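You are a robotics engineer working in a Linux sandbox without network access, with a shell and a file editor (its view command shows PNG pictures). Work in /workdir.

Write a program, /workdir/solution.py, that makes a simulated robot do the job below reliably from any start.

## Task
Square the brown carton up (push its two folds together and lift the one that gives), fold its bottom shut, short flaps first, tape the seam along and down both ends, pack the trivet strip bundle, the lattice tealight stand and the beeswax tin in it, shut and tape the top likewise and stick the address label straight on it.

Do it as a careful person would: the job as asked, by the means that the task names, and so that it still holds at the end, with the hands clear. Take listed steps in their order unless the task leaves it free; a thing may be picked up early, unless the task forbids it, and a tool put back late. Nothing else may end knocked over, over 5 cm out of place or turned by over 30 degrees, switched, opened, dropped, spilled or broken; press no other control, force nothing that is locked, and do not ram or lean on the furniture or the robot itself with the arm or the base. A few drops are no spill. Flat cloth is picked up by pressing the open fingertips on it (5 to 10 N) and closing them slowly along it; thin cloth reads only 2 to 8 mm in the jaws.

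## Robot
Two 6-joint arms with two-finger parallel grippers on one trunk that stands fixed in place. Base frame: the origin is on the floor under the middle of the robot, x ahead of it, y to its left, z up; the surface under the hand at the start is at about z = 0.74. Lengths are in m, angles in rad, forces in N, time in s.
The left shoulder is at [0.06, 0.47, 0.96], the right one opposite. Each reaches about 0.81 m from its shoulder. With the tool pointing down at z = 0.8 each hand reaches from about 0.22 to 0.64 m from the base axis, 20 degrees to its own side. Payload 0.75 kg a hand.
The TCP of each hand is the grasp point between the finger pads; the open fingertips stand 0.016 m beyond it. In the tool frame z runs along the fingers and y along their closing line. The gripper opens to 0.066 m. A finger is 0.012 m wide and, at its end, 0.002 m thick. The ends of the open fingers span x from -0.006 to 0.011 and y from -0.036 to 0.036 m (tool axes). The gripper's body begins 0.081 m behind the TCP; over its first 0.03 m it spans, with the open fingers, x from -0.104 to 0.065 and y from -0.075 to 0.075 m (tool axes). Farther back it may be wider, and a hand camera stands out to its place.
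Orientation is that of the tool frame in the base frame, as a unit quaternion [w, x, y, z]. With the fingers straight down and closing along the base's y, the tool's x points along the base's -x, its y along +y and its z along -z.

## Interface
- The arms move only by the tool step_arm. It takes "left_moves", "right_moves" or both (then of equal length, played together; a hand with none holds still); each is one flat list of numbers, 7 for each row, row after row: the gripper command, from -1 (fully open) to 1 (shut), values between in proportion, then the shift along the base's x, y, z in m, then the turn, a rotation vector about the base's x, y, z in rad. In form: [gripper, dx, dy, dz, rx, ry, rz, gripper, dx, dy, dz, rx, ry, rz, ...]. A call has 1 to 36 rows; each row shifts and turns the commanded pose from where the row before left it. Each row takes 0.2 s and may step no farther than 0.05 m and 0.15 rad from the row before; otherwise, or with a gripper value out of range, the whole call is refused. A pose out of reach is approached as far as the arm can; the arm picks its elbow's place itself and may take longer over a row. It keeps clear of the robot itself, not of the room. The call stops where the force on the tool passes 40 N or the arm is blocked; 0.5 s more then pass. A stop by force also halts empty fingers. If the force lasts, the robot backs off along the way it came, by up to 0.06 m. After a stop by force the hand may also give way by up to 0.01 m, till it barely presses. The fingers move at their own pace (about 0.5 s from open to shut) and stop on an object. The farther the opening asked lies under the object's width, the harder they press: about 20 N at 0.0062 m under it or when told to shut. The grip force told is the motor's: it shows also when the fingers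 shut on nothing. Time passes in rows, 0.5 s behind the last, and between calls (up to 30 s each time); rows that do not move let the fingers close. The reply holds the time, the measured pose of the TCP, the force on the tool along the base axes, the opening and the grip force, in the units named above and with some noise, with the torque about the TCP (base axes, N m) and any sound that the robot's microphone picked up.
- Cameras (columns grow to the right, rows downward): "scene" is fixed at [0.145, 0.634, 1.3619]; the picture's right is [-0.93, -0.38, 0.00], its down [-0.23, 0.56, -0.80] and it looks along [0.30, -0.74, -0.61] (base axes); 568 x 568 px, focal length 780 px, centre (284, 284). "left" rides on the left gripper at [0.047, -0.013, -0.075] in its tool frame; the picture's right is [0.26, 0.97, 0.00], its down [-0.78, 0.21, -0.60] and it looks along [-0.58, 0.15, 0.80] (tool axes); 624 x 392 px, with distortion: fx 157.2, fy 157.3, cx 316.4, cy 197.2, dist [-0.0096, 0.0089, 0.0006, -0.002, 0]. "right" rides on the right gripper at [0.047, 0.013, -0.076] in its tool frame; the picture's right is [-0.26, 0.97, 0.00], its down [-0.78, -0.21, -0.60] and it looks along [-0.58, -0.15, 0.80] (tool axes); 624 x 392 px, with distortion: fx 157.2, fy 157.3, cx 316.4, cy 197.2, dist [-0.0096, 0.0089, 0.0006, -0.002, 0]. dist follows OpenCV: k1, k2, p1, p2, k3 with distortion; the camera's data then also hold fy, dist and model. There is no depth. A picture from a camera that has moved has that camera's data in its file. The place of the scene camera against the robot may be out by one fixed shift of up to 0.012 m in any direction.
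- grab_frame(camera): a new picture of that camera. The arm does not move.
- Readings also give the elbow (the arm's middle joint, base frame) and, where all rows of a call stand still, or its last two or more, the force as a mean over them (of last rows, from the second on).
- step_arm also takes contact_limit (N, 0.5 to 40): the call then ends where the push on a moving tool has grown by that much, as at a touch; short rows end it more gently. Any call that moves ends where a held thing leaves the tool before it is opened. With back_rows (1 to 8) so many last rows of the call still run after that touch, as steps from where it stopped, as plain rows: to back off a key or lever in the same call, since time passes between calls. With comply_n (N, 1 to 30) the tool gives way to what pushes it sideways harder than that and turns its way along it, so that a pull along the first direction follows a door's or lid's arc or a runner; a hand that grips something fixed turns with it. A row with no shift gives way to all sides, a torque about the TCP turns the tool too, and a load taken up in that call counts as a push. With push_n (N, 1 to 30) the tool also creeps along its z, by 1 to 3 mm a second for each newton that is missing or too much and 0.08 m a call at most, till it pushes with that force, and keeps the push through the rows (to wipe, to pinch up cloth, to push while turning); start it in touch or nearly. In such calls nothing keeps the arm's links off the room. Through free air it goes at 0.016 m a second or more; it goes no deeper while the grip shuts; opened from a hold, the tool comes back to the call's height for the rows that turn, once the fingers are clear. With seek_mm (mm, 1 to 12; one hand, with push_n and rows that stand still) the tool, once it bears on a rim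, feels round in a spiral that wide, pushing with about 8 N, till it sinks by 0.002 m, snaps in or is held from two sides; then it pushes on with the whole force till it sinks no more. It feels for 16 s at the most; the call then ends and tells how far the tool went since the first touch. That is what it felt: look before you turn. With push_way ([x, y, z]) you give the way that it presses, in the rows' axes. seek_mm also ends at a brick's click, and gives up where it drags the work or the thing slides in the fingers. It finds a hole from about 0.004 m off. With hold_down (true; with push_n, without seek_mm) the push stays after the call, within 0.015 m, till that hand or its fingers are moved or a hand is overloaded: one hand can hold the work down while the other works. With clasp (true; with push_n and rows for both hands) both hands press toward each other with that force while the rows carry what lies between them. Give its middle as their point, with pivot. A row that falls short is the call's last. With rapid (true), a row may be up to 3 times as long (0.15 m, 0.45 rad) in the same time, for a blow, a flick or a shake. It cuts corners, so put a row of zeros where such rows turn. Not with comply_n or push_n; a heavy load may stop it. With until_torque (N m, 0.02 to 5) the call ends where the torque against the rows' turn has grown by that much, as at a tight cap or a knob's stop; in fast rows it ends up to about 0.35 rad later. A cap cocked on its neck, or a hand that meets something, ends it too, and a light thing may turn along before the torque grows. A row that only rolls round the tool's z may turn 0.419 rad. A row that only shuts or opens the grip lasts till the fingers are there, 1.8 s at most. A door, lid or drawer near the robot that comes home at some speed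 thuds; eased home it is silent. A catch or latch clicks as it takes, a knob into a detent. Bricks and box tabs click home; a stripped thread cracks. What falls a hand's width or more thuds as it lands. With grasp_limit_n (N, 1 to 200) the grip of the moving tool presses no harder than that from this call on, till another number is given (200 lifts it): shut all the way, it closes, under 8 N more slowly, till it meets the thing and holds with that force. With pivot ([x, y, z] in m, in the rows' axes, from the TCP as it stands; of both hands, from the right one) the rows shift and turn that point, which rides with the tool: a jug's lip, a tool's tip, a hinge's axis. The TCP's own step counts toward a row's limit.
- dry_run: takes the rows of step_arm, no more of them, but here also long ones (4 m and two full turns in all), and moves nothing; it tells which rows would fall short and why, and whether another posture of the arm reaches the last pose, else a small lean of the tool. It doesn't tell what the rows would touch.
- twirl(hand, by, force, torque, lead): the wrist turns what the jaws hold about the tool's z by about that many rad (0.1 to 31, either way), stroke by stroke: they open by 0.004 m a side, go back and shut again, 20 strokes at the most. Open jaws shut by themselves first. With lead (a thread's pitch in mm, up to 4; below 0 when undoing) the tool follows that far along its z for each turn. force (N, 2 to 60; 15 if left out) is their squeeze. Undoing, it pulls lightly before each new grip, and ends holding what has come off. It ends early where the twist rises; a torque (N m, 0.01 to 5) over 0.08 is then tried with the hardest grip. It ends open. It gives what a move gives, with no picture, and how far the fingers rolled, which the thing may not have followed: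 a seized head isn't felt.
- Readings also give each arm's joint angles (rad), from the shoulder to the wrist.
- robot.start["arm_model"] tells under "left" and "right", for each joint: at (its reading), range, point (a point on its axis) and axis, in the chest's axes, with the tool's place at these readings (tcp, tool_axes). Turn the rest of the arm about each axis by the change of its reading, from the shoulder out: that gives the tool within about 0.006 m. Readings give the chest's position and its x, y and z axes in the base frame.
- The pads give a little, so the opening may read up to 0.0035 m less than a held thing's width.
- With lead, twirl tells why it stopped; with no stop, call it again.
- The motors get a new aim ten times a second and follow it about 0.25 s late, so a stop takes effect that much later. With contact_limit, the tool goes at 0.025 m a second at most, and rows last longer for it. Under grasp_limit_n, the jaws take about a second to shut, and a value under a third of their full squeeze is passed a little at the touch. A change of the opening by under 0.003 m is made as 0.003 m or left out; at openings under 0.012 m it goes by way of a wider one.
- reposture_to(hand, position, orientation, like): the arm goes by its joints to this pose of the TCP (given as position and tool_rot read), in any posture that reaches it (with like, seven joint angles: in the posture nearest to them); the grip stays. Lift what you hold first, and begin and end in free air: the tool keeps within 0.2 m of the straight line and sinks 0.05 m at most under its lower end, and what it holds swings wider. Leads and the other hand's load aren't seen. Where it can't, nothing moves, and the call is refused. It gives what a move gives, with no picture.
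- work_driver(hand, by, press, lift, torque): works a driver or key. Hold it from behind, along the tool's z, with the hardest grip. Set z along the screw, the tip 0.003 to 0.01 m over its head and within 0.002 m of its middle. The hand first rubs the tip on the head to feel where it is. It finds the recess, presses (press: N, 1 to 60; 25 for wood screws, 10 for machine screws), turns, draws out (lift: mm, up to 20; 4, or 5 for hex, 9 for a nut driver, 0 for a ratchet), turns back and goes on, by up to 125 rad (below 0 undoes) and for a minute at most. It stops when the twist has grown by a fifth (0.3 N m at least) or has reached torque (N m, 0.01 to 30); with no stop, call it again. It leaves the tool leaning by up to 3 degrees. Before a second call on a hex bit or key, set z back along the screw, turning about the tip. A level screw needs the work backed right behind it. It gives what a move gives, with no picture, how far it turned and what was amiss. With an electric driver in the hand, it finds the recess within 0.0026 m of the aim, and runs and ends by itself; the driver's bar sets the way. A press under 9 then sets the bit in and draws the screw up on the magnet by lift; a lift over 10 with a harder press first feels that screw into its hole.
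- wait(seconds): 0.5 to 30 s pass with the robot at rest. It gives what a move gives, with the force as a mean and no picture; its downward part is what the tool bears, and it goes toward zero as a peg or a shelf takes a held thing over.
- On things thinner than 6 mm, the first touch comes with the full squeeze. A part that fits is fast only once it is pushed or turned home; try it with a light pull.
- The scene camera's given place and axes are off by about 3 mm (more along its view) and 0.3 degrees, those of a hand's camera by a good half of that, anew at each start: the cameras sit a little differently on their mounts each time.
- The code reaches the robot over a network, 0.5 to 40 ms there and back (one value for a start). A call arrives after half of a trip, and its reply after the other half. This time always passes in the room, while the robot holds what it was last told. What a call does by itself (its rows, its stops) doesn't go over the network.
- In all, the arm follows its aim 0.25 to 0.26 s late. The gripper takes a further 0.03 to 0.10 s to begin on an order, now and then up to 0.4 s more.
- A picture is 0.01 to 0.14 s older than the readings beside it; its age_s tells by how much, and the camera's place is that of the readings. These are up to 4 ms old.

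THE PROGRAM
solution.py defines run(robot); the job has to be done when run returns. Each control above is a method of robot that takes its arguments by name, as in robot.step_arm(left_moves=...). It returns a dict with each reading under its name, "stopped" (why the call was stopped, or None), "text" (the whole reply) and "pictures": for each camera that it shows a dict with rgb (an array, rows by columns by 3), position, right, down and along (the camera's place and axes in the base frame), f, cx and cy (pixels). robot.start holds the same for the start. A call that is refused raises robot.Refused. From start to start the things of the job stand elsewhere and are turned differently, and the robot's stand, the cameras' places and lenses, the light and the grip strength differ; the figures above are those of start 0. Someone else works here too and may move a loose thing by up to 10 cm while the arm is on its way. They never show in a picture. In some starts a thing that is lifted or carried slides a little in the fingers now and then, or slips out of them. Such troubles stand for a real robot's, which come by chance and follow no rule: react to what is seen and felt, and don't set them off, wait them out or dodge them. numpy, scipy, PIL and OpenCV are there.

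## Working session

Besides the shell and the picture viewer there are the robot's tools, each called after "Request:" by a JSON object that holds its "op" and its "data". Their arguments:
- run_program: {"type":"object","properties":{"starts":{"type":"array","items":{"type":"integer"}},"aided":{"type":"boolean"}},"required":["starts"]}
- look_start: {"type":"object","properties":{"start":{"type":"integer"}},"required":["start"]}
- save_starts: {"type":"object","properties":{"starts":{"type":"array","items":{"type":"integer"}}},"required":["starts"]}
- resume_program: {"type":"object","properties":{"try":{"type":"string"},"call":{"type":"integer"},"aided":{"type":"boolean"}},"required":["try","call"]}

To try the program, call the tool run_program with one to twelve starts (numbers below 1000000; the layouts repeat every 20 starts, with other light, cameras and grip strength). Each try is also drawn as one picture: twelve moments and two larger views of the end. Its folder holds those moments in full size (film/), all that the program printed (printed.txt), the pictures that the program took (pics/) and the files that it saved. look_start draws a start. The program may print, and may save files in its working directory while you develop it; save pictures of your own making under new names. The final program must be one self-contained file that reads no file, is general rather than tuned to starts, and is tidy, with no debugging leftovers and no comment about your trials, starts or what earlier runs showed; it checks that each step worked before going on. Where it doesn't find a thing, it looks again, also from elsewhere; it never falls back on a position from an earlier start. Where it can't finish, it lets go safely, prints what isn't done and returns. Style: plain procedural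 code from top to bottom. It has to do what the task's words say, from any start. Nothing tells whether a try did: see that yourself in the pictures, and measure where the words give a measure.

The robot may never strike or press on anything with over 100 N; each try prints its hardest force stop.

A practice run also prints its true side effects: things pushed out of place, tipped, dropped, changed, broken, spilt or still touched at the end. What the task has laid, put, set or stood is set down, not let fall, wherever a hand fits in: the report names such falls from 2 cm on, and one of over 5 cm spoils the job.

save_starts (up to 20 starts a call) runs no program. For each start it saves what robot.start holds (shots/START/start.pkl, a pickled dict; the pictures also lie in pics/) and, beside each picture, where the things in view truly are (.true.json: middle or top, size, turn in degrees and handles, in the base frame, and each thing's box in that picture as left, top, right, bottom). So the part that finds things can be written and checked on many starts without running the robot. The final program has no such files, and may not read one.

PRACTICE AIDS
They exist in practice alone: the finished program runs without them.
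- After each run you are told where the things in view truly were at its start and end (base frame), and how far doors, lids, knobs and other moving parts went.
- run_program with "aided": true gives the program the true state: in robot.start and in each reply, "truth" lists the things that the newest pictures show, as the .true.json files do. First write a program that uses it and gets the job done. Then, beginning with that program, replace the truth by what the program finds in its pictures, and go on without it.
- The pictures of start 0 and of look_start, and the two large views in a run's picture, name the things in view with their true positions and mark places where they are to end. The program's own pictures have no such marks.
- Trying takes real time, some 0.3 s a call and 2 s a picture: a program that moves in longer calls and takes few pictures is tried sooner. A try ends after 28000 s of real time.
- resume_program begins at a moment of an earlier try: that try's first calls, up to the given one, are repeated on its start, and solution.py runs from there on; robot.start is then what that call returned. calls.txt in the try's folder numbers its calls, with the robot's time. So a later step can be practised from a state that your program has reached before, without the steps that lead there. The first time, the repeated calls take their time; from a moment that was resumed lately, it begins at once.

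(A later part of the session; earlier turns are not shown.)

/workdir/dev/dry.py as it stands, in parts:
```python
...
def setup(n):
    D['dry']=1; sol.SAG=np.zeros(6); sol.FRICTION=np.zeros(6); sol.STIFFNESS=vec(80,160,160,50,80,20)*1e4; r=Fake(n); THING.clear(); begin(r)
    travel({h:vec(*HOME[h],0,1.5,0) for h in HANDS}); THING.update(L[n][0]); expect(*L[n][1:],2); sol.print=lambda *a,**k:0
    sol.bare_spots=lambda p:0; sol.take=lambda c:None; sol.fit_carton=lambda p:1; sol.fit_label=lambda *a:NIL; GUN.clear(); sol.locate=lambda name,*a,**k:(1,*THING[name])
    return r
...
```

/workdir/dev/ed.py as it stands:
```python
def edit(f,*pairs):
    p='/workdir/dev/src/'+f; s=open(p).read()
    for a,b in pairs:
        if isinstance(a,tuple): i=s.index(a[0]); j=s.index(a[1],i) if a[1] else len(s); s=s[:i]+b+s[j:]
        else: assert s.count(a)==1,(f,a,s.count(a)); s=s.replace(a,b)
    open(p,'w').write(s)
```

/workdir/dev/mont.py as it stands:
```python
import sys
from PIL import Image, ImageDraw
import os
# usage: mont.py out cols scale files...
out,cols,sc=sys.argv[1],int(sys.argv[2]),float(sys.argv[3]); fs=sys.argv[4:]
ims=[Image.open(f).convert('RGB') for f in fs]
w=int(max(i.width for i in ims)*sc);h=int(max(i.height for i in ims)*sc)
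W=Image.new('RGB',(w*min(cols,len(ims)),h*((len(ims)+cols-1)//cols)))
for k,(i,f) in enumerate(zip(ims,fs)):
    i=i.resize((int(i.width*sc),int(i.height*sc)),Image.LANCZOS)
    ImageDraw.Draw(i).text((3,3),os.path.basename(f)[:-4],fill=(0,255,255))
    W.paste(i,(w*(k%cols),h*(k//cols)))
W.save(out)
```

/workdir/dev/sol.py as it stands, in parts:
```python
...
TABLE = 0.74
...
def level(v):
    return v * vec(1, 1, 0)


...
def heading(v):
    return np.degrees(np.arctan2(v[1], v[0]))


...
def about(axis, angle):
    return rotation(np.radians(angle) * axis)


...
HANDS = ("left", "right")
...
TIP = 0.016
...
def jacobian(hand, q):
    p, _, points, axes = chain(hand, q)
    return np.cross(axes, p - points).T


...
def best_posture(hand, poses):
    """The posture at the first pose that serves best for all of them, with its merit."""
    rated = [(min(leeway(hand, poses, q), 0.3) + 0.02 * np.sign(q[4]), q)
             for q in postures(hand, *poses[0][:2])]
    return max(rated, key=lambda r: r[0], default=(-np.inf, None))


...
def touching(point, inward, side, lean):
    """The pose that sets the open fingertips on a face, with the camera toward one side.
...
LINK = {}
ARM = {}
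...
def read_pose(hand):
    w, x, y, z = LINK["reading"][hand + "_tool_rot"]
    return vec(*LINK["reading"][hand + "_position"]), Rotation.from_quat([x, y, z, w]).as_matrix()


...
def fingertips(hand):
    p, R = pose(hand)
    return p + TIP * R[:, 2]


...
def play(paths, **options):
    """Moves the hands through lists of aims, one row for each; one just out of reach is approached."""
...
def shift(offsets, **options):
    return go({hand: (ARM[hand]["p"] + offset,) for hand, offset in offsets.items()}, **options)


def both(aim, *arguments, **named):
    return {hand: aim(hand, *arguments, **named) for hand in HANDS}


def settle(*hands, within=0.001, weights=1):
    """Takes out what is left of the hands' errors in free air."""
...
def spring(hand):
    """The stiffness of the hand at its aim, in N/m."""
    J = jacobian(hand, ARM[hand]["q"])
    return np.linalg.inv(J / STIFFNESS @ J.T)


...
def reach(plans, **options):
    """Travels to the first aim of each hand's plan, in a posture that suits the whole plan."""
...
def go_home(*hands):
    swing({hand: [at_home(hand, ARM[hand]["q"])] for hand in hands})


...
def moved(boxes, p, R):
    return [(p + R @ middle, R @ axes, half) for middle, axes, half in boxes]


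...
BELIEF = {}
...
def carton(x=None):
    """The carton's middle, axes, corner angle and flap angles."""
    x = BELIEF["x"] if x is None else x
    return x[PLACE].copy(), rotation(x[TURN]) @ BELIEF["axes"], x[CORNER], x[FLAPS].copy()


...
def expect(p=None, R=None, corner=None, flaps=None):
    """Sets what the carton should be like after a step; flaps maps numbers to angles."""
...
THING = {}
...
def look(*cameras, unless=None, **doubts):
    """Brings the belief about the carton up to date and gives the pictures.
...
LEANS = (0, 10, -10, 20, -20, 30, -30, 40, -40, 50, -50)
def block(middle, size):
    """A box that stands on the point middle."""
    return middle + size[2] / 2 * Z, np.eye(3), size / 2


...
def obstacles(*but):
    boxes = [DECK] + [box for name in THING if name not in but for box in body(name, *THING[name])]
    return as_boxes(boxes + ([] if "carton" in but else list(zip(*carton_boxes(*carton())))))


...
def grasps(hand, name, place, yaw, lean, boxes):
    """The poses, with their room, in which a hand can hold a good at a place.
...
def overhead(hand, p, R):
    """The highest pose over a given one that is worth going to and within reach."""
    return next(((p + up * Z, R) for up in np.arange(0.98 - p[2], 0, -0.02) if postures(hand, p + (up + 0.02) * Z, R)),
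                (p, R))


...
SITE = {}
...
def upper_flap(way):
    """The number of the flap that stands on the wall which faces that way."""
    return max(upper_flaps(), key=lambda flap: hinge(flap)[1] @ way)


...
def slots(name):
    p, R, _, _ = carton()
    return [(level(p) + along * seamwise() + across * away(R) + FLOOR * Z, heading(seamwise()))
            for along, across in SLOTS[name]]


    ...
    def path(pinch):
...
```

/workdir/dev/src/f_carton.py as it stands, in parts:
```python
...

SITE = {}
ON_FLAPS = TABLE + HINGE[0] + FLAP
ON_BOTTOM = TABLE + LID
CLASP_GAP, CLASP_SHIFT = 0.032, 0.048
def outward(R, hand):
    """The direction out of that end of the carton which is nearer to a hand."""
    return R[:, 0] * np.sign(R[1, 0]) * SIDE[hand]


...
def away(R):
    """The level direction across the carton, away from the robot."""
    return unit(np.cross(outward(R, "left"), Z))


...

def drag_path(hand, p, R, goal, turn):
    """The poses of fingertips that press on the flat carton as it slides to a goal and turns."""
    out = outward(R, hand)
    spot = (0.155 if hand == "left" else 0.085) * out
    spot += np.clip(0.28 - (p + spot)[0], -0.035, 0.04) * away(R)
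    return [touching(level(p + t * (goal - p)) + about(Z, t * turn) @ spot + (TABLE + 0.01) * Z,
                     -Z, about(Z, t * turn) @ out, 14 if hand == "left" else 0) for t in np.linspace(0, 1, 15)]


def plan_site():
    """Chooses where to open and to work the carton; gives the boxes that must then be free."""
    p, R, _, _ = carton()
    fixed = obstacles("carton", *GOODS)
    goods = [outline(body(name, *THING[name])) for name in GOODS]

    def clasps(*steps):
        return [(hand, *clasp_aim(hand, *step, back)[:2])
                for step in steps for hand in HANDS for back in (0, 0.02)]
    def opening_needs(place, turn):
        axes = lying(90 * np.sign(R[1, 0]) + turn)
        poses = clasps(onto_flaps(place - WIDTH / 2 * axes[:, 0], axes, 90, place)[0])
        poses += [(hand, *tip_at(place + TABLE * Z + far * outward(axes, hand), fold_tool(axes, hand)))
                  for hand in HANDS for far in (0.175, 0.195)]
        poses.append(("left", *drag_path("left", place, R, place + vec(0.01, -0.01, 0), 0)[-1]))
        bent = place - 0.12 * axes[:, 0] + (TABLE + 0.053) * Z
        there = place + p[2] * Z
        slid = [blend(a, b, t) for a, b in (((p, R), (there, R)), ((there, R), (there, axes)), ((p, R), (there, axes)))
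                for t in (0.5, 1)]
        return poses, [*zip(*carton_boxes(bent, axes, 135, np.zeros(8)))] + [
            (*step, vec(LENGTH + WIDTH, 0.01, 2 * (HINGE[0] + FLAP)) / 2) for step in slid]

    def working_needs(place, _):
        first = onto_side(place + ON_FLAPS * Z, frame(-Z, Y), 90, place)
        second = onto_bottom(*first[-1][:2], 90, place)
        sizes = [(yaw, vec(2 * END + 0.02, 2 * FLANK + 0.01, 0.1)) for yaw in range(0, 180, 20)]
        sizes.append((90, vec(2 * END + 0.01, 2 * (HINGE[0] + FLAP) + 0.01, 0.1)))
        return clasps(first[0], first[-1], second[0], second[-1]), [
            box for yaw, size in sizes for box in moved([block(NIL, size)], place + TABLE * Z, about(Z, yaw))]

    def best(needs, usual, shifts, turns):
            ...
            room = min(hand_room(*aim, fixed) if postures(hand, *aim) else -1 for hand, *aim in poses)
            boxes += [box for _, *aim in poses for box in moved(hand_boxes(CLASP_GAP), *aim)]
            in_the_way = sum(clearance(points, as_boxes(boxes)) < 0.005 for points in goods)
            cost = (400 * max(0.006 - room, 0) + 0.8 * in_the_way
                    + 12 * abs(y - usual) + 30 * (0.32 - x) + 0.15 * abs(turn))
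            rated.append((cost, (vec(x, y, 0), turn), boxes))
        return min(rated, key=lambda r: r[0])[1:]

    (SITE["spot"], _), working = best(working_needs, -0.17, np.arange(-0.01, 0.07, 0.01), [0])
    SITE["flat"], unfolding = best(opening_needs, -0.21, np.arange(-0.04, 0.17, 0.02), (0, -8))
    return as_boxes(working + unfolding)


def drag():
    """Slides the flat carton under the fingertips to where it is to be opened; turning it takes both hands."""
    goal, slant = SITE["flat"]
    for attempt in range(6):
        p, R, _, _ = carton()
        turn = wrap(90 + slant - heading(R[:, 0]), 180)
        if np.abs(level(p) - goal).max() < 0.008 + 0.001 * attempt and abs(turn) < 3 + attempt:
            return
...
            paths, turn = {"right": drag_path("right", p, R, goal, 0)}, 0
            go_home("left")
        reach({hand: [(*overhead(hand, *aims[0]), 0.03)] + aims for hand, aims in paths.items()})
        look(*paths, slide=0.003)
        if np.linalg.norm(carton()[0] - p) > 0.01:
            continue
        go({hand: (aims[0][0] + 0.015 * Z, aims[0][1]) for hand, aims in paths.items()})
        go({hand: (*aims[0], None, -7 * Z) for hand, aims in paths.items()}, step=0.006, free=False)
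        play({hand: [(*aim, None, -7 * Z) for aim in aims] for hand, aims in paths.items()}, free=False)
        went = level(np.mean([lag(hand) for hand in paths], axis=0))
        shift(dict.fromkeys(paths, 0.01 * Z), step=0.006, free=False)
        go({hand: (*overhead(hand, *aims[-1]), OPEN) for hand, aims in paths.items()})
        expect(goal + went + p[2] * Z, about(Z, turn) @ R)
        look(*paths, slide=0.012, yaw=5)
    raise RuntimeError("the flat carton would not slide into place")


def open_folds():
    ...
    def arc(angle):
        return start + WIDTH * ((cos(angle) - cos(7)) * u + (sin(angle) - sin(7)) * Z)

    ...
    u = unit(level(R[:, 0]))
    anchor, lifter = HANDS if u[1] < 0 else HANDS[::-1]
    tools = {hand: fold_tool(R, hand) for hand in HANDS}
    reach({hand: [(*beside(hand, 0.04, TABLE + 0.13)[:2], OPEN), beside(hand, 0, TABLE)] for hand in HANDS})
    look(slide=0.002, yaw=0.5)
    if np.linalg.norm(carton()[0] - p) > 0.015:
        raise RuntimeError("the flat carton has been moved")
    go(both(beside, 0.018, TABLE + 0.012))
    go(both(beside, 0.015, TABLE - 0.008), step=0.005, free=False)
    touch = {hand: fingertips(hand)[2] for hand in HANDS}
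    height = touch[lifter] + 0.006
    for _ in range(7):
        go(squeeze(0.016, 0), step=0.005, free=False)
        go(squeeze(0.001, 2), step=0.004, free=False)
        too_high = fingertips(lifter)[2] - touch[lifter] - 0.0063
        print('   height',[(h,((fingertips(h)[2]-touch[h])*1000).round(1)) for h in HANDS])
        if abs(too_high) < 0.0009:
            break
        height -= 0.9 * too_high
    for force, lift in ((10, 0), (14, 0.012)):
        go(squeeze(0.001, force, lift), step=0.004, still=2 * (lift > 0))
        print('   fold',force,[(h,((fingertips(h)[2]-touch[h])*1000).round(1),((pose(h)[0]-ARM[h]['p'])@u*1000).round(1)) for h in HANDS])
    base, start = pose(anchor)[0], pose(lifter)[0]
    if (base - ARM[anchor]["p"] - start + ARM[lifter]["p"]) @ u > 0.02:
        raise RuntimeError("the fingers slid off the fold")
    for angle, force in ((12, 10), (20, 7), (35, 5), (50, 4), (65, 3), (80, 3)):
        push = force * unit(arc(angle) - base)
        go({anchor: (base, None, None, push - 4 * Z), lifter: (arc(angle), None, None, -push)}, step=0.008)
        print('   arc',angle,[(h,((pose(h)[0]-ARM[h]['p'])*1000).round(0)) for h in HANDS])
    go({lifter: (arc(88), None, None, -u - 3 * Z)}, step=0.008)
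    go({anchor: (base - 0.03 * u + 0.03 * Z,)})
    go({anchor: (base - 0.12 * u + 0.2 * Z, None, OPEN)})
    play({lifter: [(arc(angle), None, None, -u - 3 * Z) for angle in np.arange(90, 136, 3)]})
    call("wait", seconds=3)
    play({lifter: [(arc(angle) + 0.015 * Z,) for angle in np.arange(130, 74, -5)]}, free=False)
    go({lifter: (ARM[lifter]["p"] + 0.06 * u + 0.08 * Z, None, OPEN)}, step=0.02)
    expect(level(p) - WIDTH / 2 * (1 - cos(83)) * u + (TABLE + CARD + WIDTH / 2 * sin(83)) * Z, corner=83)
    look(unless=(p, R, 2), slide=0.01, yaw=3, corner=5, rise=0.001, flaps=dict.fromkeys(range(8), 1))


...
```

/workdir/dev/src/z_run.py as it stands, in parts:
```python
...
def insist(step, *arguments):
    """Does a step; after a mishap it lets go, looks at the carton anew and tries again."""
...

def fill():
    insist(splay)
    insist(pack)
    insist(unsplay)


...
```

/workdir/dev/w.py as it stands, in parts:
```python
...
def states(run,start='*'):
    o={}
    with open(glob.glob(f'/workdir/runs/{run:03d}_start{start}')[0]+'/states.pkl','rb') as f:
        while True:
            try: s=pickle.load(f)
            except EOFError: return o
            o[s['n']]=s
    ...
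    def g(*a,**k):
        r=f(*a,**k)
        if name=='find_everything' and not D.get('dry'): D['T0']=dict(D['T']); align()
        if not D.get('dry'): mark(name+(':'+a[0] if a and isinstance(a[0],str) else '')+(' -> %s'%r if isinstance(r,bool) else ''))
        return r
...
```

View /workdir/runs/086_start32/film.png

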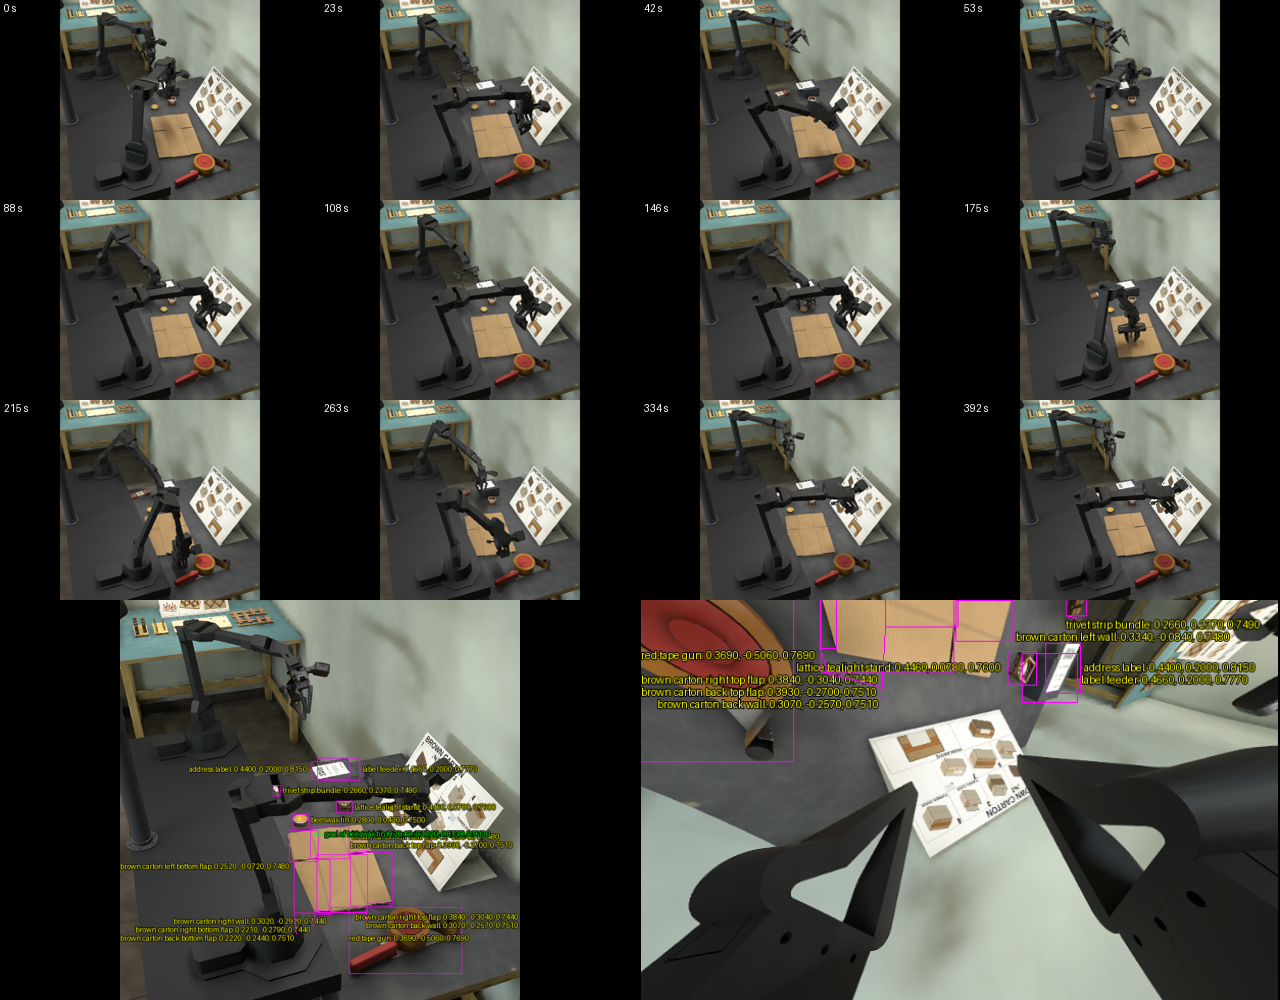

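```bash
cd /workdir; python3 - <<'EOF'
import sys; sys.path.insert(0,'/workdir/dev')
from w import *
for run,st,ns in ((86,32,(102,103)),(86,25,range(44,47)),(86,41,range(44,47))):
  S=states(run,st)
  for n in ns:
    s=S[n]; LINK['reading']=s['reading']; BELIEF.update(s['BELIEF']); ARM.update(s['ARM'])
    J=jacobian('right',ARM['right']['q']); K=spring('right')
    print(st,n,ARM['right']['q'].round(2),'Kz',(K@Z/1000).round(1),'free z',round(1/np.linalg.inv(K)[2,2]/1000,2),'cmd-read',((ARM['right']['sent'][0]-read_pose('right')[0])*1000).round(1),s['reading']['right_force'],s['reading']['left_force'])
EOF
python3 dev/mont.py /tmp/m.png 2 1 runs/086_start32/film/08_215s.png runs/086_start32/pics/113_right.png
```

```text
32 102 [-0.18  0.37  2.6   1.33  0.69 -1.42] Kz [-1.  -1.1  3.3] free z 2.09 cmd-read [ 4.9 -1.6 -7.8] [-3.4, -0.7, 3.9] [-5.3, 4.5, 4.2]
32 103 [-0.16  0.46  2.59  1.45  0.67 -1.54] Kz [-0.9 -1.   3.2] free z 2.1 cmd-read [  4.7   0.7 -14.6] [-2.2, -5.1, 6.5] [-1.9, 1.5, 1.7]
25 44 [-0.4   0.45  2.35  0.85  0.85 -1.14] Kz [-0.7 -0.4  2.3] free z 1.8 cmd-read [-1.8  0.5 -7.7] [-1.4, -0.9, 2.7] [-2.3, 5.1, 4.3]
25 45 [-0.39  0.52  2.34  0.91  0.81 -1.21] Kz [-0.6 -0.4  2.3] free z 1.83 cmd-read [  1.1   0.7 -13.5] [-9.3, -4.8, 28.9] [-7.3, 17.6, 17.7]
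25 46 [-0.39  0.48  2.35  0.88  0.83 -1.17] Kz [-0.7 -0.4  2.3] free z 1.81 cmd-read [ 0.1  1.  -3.3] [2.0, -2.0, -6.2] [4.1, -7.1, -2.5]
41 44 [-0.32  0.5   2.4   1.02  0.76 -1.25] Kz [-0.7 -0.5  2.5] free z 1.9 cmd-read [  4.5   2.7 -14.6] [-11.0, -9.3, 35.7] [-9.8, 19.1, 19.4]
41 45 [-0.32  0.45  2.41  0.98  0.79 -1.2 ] Kz [-0.7 -0.5  2.5] free z 1.87 cmd-read [ 1.1  2.9 -2.7] [3.4, -1.8, -5.6] [5.5, -6.1, -3.3]
41 46 [-0.26  0.44  2.42  1.03  0.77 -1.2 ] Kz [-0.8 -0.6  2.5] free z 1.84 cmd-read [ 1.6  3.1 -3.1] [3.7, -2.9, -4.3] [-4.4, 9.6, 6.5]
```

View /tmp/m.png

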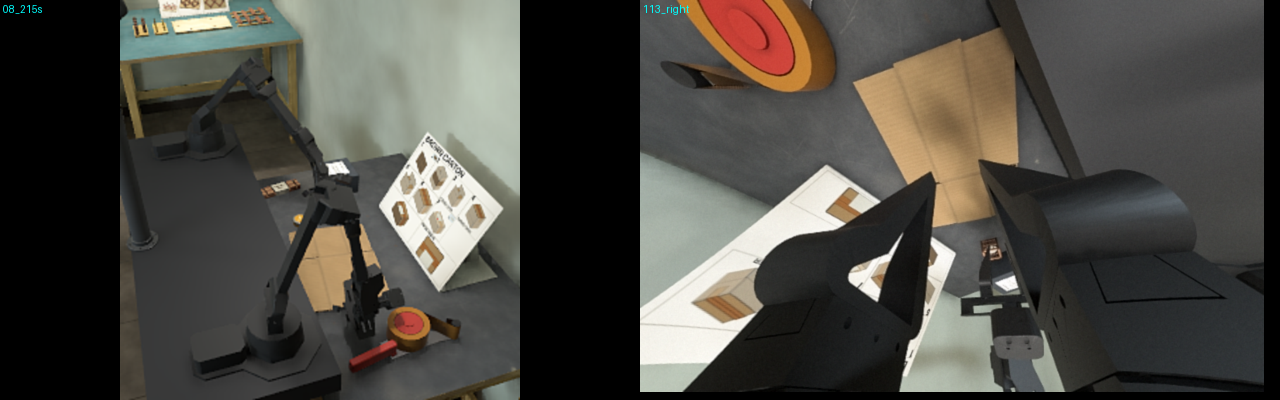

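```bash
cd /workdir; python3 - <<'EOF'
import sys; sys.path.insert(0,'/workdir/dev')
from w import *
for run,st in [(85,41),(85,42),(85,50),(86,41),(86,25),(86,50),(86,32),(67,35)]:
  S=states(run,st)
  for n in sorted(S):
    s=S[n]
    if 'left' not in s['ARM'] or 'x' not in s['BELIEF']: continue
    a=s['ARM']['left']; z=(a['p']+TIP*a['R'][:,2])[2]
    if abs(z-0.732)<0.0005:
        o=''
        for m in (n-1,n):
            s=S[m]; LINK['reading']=s['reading']; BELIEF.update(s['BELIEF']); ARM.update(s['ARM'])
            o+=' | '+' '.join('%s %.1f (%.0f N)'%(h[0],(fingertips(h)[2]-TABLE)*1000,s['reading'][h+'_force'][2]) for h in HANDS)
        print(run,st,n,o, 'compl',[round(np.linalg.inv(spring(h))[2,2]*1000,2) for h in HANDS]); break
# all force readings above 25 N
for run,st in [(86,41),(86,50)]:
  S=states(run,st); print(st,[(n,h[0],round(np.linalg.norm(S[n]['reading'][h+'_force']))) for n in sorted(S) for h in HANDS if np.linalg.norm(S[n]['reading'][h+'_force'])>22])
EOF
grep MARK runs/086_start41/printed.txt | awk '{printf "%s:%s ",$2,$(NF-2)}'
```

```text
85 42 41  | l 9.1 (4 N) r 13.6 (3 N) | l -0.5 (17 N) r -1.5 (29 N) compl [np.float64(2.43), np.float64(0.58)]
86 25 45  | l 10.8 (4 N) r 13.6 (3 N) | l -0.0 (18 N) r -1.3 (29 N) compl [np.float64(2.81), np.float64(0.55)]
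86 50 101  | l 11.2 (2 N) r 9.4 (4 N) | l -0.9 (20 N) r -1.5 (32 N) compl [np.float64(1.88), np.float64(0.7)]
67 35 56  | l 9.7 (4 N) r 14.7 (4 N) | l 0.3 (16 N) r 0.1 (29 N) compl [np.float64(2.42), np.float64(0.57)]
41 [(34, 'r', 23), (35, 'l', 24), (35, 'r', 32), (44, 'l', 29), (44, 'r', 38), (48, 'l', 23), (330, 'l', 23)]
50 [(81, 'r', 23), (101, 'l', 27), (101, 'r', 37), (382, 'l', 25)]
find_everything:28 make_room:28 drag:39 open_folds:63 roll_over:84 start_short_flaps:96 crease_short_flaps:109 turn_carton:122 crease_long_flaps:145 turn_carton:159 tape_half:210 turn_carton:224 turn_carton:238 tape_half:295 roll_over:317 roll_over:335 splay:368 carry:trivet:369 carry:trivet:390 carry:trivet:412 carry:tin:438 carry:stand:460 unsplay:485 crease_short_flaps:500 turn_carton:513 crease_long_flaps:536 turn_carton:548 tape_half:601 turn_carton:614 turn_carton:626 tape_half:680 peel_label:695 stick_label:714 
```

```bash
cd /workdir; grep "MARK\|put\|^splay\|look_from" runs/086_start50/printed.txt | sed -n '1,200p' | cut -c1-140 | awk '/splay/{f=1} f||/put|carry/' | head -50
```

```text
   put left stand from [0.254 0.162 0.779] to [0.26  0.2   0.779] ok
MARK carry:stand -> True call 46 t 111.0
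   put left trivet from [0.371 0.229 0.762] to [0.36  0.221 0.762] ok
MARK carry:trivet -> True call 67 t 150.1
splay n=417 (0.322 -0.111 0.792) yaw 90 c 89 f -50 1 -56 0 90 91 90 91 | err 0 -1 -0 a 0.2 c 0
MARK splay call 417 t 857.7
MARK carry:trivet -> False call 418 t 863.7
MARK carry:trivet -> False call 418 t 863.7
   put left trivet from [0.359 0.219 0.763] to [0.28  0.085 0.763] ok
MARK carry:trivet -> True call 435 t 893.7
MARK carry:trivet -> False call 435 t 893.7
MARK carry:trivet -> False call 435 t 893.7
MARK carry:tin -> False call 435 t 893.7
MARK carry:tin -> False call 435 t 893.7
   put left tin from [0.257 0.264 0.762] to [0.343 0.103 0.762] ok
MARK carry:tin -> True call 450 t 925.0
MARK carry:tin -> False call 450 t 925.0
MARK carry:tin -> False call 450 t 925.0
MARK carry:stand -> False call 450 t 925.0
MARK carry:stand -> False call 450 t 925.0
MARK carry:stand -> False call 450 t 925.0
look_from_above n=461 (0.322 -0.112 0.793) yaw 90 c 90 f -51 -0 -60 0 90 91 90 91 | err 0 -2 0 a 0.1 c 0
MARK carry:trivet -> False call 462 t 945.4
MARK carry:trivet -> False call 462 t 945.4
MARK carry:trivet -> False call 462 t 945.4
MARK carry:tin -> False call 462 t 945.4
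MARK carry:tin -> False call 462 t 945.4
MARK carry:tin -> False call 462 t 945.4
MARK carry:stand -> False call 462 t 945.4
MARK carry:stand -> False call 462 t 945.4
MARK carry:stand -> False call 462 t 945.4
look_from_above n=473 (0.322 -0.112 0.793) yaw 90 c 90 f -50 -0 -60 -0 90 92 90 91 | err 0 -2 0 a 0.1 c 0
MARK carry:trivet -> False call 474 t 965.3
MARK carry:trivet -> False call 474 t 965.3
MARK carry:trivet -> False call 474 t 965.3
MARK carry:tin -> False call 474 t 965.3
MARK carry:tin -> False call 474 t 965.3
MARK carry:tin -> False call 474 t 965.3
MARK carry:stand -> False call 474 t 965.3
MARK carry:stand -> False call 474 t 965.3
MARK carry:stand -> False call 474 t 965.3
look_from_above n=485 (0.322 -0.112 0.793) yaw 90 c 90 f -50 -0 -59 0 90 92 90 91 | err 0 -2 1 a 0.2 c 0
MARK carry:trivet -> False call 486 t 984.8
MARK carry:trivet -> False call 486 t 984.8
MARK carry:trivet -> False call 486 t 984.8
MARK carry:tin -> False call 486 t 984.8
MARK carry:tin -> False call 486 t 984.8
MARK carry:tin -> False call 486 t 984.8
MARK carry:stand -> False call 486 t 984.8
MARK carry:stand -> False call 486 t 984.8
```

```bash
cd /workdir; cat > /tmp/d16.py <<'EOF'
import sys; sys.path.insert(0,'/workdir/dev')
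from dry import *
r=setup(10)
for n in (418,435):
    s=states(86,50)[n]; THING.update(s['THING']); BELIEF.update(s['BELIEF']); SITE.update(s['SITE'])
    print(n,{k:(v[0].round(3).tolist(),round(float(v[1]))) for k,v in THING.items()},carton()[0],carton()[3].round())
    name='trivet'; boxes=obstacles(name)
    for hand in HANDS:
        landings = {lean: sorted((g for slot in slots(name) for g in grasps(hand, name, *slot, lean, boxes)), key=lambda g: -g[0]) for lean in LEANS}
        print(hand,'land',{l:[(round(g[0]*1000,1),round(heading(g[2][:,0]))) for g in v[:3]] for l,v in landings.items() if v})
        print(hand,'pick',{l:[(round(g[0]*1000),round(heading(g[2][:,0]))) for g in grasps(hand,name,*THING[name],l,boxes)] for l in LEANS})
EOF
python3 /tmp/d16.py
```

```text
418 {'trivet': ([0.36, 0.223, 0.0], -270), 'stand': ([0.26, 0.203, 0.0], 90), 'tin': ([0.258, 0.268, 0.0], 0), 'label': ([0.484, 0.253, 0.0], 1), 'leaflet': ([0.602, -0.114, 0.0], 1), 'gun': ([0.342, -0.49, 0.0], 13)} [ 0.3218 -0.1106  0.7922] [-50.   1. -56.   0.  90.  91.  90.  91.]
left land {}
left pick {0: [(11, 90), (11, -90)], 10: [(11, 90), (10, -90)], -10: [(11, -90), (10, 90)], 20: [(11, 90), (10, -90)], -20: [(11, -90), (10, 90)], 30: [(11, 90), (5, -90)], -30: [(11, -90), (7, 90)], 40: [(11, 90)], -40: [(11, -90)], 50: [(11, 90)], -50: [(11, -90)]}
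right land {0: [(np.float64(7.2), 90), (np.float64(7.2), 90), (np.float64(7.2), -90)]}
right pick {0: [], 10: [], -10: [], 20: [], -20: [], 30: [], -30: [], 40: [], -40: [], 50: [], -50: []}
435 {'trivet': ([0.28, 0.083, 0.0], -90), 'stand': ([0.26, 0.203, 0.0], 90), 'tin': ([0.258, 0.268, 0.0], 0), 'label': ([0.484, 0.253, 0.0], 1), 'leaflet': ([0.602, -0.114, 0.0], 1), 'gun': ([0.342, -0.49, 0.0], 13)} [ 0.3218 -0.1106  0.7922] [-50.   1. -56.   0.  90.  91.  90.  91.]
left land {}
left pick {0: [(23, -90)], 10: [(30, -90)], -10: [], 20: [(30, -90)], -20: [(22, 90)], 30: [(21, -90)], -30: [(19, 90)], 40: [], -40: [], 50: [], -50: []}
right land {0: [(np.float64(7.2), 90), (np.float64(7.2), 90), (np.float64(7.2), -90)]}
right pick {0: [], 10: [], -10: [], 20: [], -20: [], 30: [], -30: [], 40: [], -40: [], 50: [], -50: []}
```

```bash
cd /workdir/dev; cat > /tmp/e4.py <<'EOF'
import sys; sys.path.insert(0,'/workdir/dev')
from ed import edit
edit('f_carton.py',
('SITE = {}\n','SITE = {}\nUSUAL_SPOT = vec(0.32, -0.17, 0)\n'),
(('def drag_path(','def plan_site'),'''def drag_path(hand, p, R, goal, turn, alone=False):
    """The aims of fingertips that press on the flat carton as it slides to a goal and turns."""
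    spot, side, gap = NIL, -away(R), OPEN
    if not alone:
        side, gap = outward(R, hand), 0.03
        spot = (0.155 if hand == "left" else 0.085) * side
        spot += np.clip(0.28 - (p + spot)[0], -0.035, 0.04) * away(R)
    return [(*touching(level(p + t * (goal - p)) + about(Z, t * turn) @ spot + (TABLE + 0.009) * Z,
                       -Z, about(Z, t * turn) @ side, 14 if hand == "left" else 0), gap) for t in np.linspace(0, 1, 15)]


'''),
('place + vec(0.01, -0.01, 0), 0)[-1]))','place + vec(0.01, -0.01, 0), 0)[-1][:2]))'),
('''            box for yaw, size in sizes for box in moved([block(NIL, size)], place + TABLE * Z, about(Z, yaw))]
''','''            box for spot in (place, USUAL_SPOT) for yaw, size in sizes
            for box in moved([block(NIL, size)], spot + TABLE * Z, about(Z, yaw))]
'''),
('best(working_needs, -0.17, np.arange','best(working_needs, USUAL_SPOT[1], np.arange'),
(('        paths = both(drag_path','        expect(goal + went'),'''        paths = both(drag_path, p, R, goal, turn)
        if abs(turn) < 3 or best_posture("left", paths["left"])[0] < 0:
            paths, turn = {"right": drag_path("right", p, R, goal, 0, alone=True)}, 0
            go_home("left")
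        reach({hand: [(*overhead(hand, *aims[0][:2]), OPEN)] + aims for hand, aims in paths.items()})
        look(*paths, slide=0.003)
        if np.linalg.norm(carton()[0] - p) > 0.01:
            continue
        go({hand: (aims[0][0] + 0.015 * Z, *aims[0][1:]) for hand, aims in paths.items()})
        go({hand: (*aims[0], -3 * Z) for hand, aims in paths.items()}, step=0.006, free=False)
        felt = {hand: lag(hand) * Z for hand in paths}
        play({hand: [(point + felt[hand], *rest, -8 * Z) for point, *rest in aims[:1] + aims]
              for hand, aims in paths.items()}, free=False)
        went = level(np.mean([lag(hand) for hand in paths], axis=0))
        shift(dict.fromkeys(paths, 0.01 * Z), step=0.006, free=False)
        go({hand: (*overhead(hand, *aims[-1][:2]), OPEN) for hand, aims in paths.items()})
'''),
('''    go(both(beside, 0.015, TABLE - 0.008), step=0.005, free=False)
''','''    settle(*HANDS, weights=Z)
    go(both(beside, 0.015, TABLE - 0.0025, -2 * Z), step=0.005, free=False)
'''),
('touch[lifter] - 0.0063','touch[lifter] - 0.006'),
('''    go({lifter: (arc(88), None, None, -u - 3 * Z)}, step=0.008)
''','''    go({lifter: (arc(88), None, None, -u - 7 * Z)}, step=0.008)
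'''),
('''    play({lifter: [(arc(angle), None, None, -u - 3 * Z) for angle in np.arange(90, 136, 3)]})
''','''    play({lifter: [(arc(angle), None, None, -u - np.interp(angle, (100, 120), (7, 4)) * Z) for angle in range(90, 136, 3)]})
'''),
)
edit('z_run.py',('''def fill():
''','''def fill():
    SITE["spot"] = USUAL_SPOT
    insist(turn_carton, upper_flap(Y))
'''))
EOF
python3 /tmp/e4.py && ./build; cd ..; dev/dsum
```

```text
0 room[l:sta] fill[l:tri r:tri r:tin l:sta r:sta]
1 fill[l:tri r:tri r:tin r:sta]
     fill room -3r lim 0.18 r 0.59 hh 21 body 3 @fill:2152/unsplay:1924/lever:1882    
2 fill[l:tri r:tri r:tin l:sta r:sta]
3 room[r:sta] fill[l:tri r:tri r:tin l:sta r:sta]
4 room[l:tri r:sta l:sta] fill[l:tri r:tri l:tin r:tin l:sta r:sta]
5 fill[l:tin r:tin l:sta r:sta l:tri r:tri r:tri]
6 room[l:tin r:sta] fill[l:tin r:tin l:tri r:tri l:sta r:sta]
7 room[l:tri r:sta]
     stand room -12l lim 0.01 r 0.45 hh 201 body 59 @roll_over:1505 fill[r:tin l:tri r:tri l:sta r:sta]
8 room[r:tri r:sta] fill[l:tri r:tri r:tin l:sta r:sta]
9 room[r:sta] fill[l:tri r:tri r:tin r:sta r:sta]
10 room[l:sta l:tri] fill[l:tri r:tri l:tin r:tin l:sta r:sta]
11 room[l:tri r:tin r:sta] fill[l:tri r:tri r:tin l:sta r:sta]
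12 room[l:tin]
     stand room 1r lim 0.07 r 0.45 hh 199 body 53 @roll_over:1495 fill[l:tri l:tri r:tin l:tri r:tri l:sta r:sta]
13 room[l:tri] fill[l:tri r:tri l:tin r:tin l:sta r:sta]
14 room[l:tin r:sta] fill[l:tri r:tri r:tin l:sta r:sta]
15 room[l:sta l:tin] fill[l:tri r:tri l:tin r:tin l:sta r:sta]
16 room[l:tri r:sta l:tin] fill[l:tri r:tri r:tin l:sta r:sta]
17 room[l:tri l:sta r:tin] fill[l:tri r:tri r:tin l:sta r:sta]
18 room[l:tin l:sta] fill[l:tri r:tri l:tin r:tin l:sta r:sta]
19 room[r:sta] fill[l:tri r:tri r:tin l:sta r:sta]
```

```bash
cd /workdir; grep "tape\b\|label fit\|put \|heard\|^unsplay\|^splay\|^crease" runs/086_start41/printed.txt | grep -v "heard.*rip" | cut -c1-170; ls runs/086_start41/film; ls runs/086_start41/pics | tail -8; grep -B3 -A3 LOST runs/086_start32/printed.txt | cut -c1-150
```

```text
crease_short_flaps n=109 (0.322 -0.174 0.862) yaw -90 c 87 f 0 1 1 0 -1 84 -0 84 | err -0 -0 0 a 0.5 c -0
      heard 202 snap
   tape [0.76 0.75 0.74 0.72 0.68 0.75 0.61 0.63 0.66]
      heard 287 snap
   tape [0.78 0.76 0.73 0.74 0.69 0.67 0.62 0.58 0.59]
splay n=368 (0.321 -0.175 0.793) yaw -93 c 89 f -60 -1 -56 1 90 92 90 91 | err -1 1 1 a 0.3 c 0
   put left trivet from [0.406 0.161 0.763] to [0.3   0.087 0.763] ok
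   put right trivet from [0.297 0.087 0.764] to [ 0.34  -0.198  0.779] ok
   put right tin from [0.225 0.049 0.763] to [ 0.285 -0.136  0.781] ok
   put right stand from [0.401 0.043 0.78 ] to [ 0.281 -0.205  0.798] ok
unsplay n=485 (0.312 -0.177 0.793) yaw -102 c 89 f -7 0 -2 1 90 92 90 91 | err -0 1 0 a 0.5 c 0
crease_short_flaps n=500 (0.307 -0.178 0.792) yaw -102 c 89 f -8 82 -2 84 90 91 90 92 | err -0 -0 -0 a 0.4 c 0
      heard 593 snap
   tape [0.74 0.73 0.67 0.62 0.51 0.49 0.56 0.54 0.49]
      heard 672 snap
   tape [0.74 0.73 0.68 0.6  0.52 0.53 0.56 0.53 0.51]
   label fit [ 0.0001  0.0007 -0.3391 -4.6608] 0.95
   label fit [-0.001   0.0029 -0.2864 -0.0051] 0.95
00_0s.png
01_36s.png
02_86s.png
03_130s.png
04_191s.png
05_313s.png
06_442s.png
07_610s.png
08_868s.png
09_1032s.png
10_1214s.png
11_1401s.png
727_right.json
727_right.png
738_left.json
738_left.png
751_right.json
751_right.png
768_right.json
768_right.png
align [-3.  2.  0.] -0.2 worst 0.0013
MARK find_everything call 28 t 56.6
   put left tin from [0.316 0.066 0.762] to [0.283 0.069 0.762] LOST
MARK search_for:tin call 55 t 130.1
   put left tin from [0.366 0.023 0.762] to [0.282 0.05  0.762] ok
MARK carry:tin -> True call 79 t 166.0
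```

```bash
cd /workdir; cat solution.py; ls dev dev/src; wc -l dev/src/*.py dev/sol.py; cat dev/s; cat dev/p
```

```text
import sys; sys.path.insert(0,'/workdir/dev')
from w import *
run=guard(sol.run)
dev:
__pycache__
box.py
build
cal.py
cal2.py
cal3.py
cal4.py
cal5.py
crop.py
d1.py
dall.py
dmap.py
dry
dry.py
dsum
ed.py
fric.py
kin.py
layouts.pkl
lib0.py
lib1.py
lib2.py
lk.py
looks.py
looks2.py
maps.py
mont.py
ov.py
p
plot.py
pnp.py
pp
reg.py
s
sol.py
src
st.py
stack.py
sv.py
top.py
truth.py
vis.py
w.py

dev/src:
a_geometry.py
b_arm.py
c_vision.py
d_find.py
e_carry.py
f_carton.py
g_flaps.py
h_tape.py
i_pack.py
j_label.py
z_run.py
    82 dev/src/a_geometry.py
   338 dev/src/b_arm.py
   404 dev/src/c_vision.py
   193 dev/src/d_find.py
   266 dev/src/e_carry.py
   230 dev/src/f_carton.py
   167 dev/src/g_flaps.py
   183 dev/src/h_tape.py
    99 dev/src/i_pack.py
   113 dev/src/j_label.py
    95 dev/src/z_run.py
  2170 dev/sol.py
  4340 total
#!/usr/bin/env python3
# summary of the last run(s): dev/s [run]
import sys,glob,re,os
runs=sorted(glob.glob('/workdir/runs/*_start*')); pick=['%03d'%int(a) for a in sys.argv[1:]] or [os.path.basename(runs[-1])[:3]]
for d in runs:
    if os.path.basename(d)[:3] not in pick or not os.path.exists(d+'/printed.txt'): continue
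    L=[l.rstrip() for l in open(d+'/printed.txt') if l.strip(' .\n')]; M=[l for l in L if l.startswith('MARK')]
    print(os.path.basename(d),len(M),'marks; last:',M[-1][5:] if M else '')
    for l in L:
        m=re.search(r'err (\S+) (\S+) (\S+) a (\S+) c (\S+)(.*)',l); bad=False
        if m: bad=max(abs(float(m[i])) for i in (1,2,3))>5 or float(m[4])>2.5 or abs(float(m[5]))>3 or m[6].strip()
        if bad or re.search('ABORT|STOP|Trying again|Stopped|LOST|search_for|Not done|thud|RETRY',l): print('   ',re.sub(r'\s+',' ',l)[:230])
#!/bin/bash
# print the last run's printed.txt
for d in /workdir/runs/$(ls /workdir/runs | tail -1 | cut -c1-3)_*; do basename $d; grep -v '^[ .]*$' $d/printed.txt | sed 's/array//g; s/np.float64//g; s/np.int64//g; s/[(),]//g; s/\. / /g; s/\.\]/]/g; s/  */ /g; s/\[ /[/g' | cut -c1-${1:-200}; done
```

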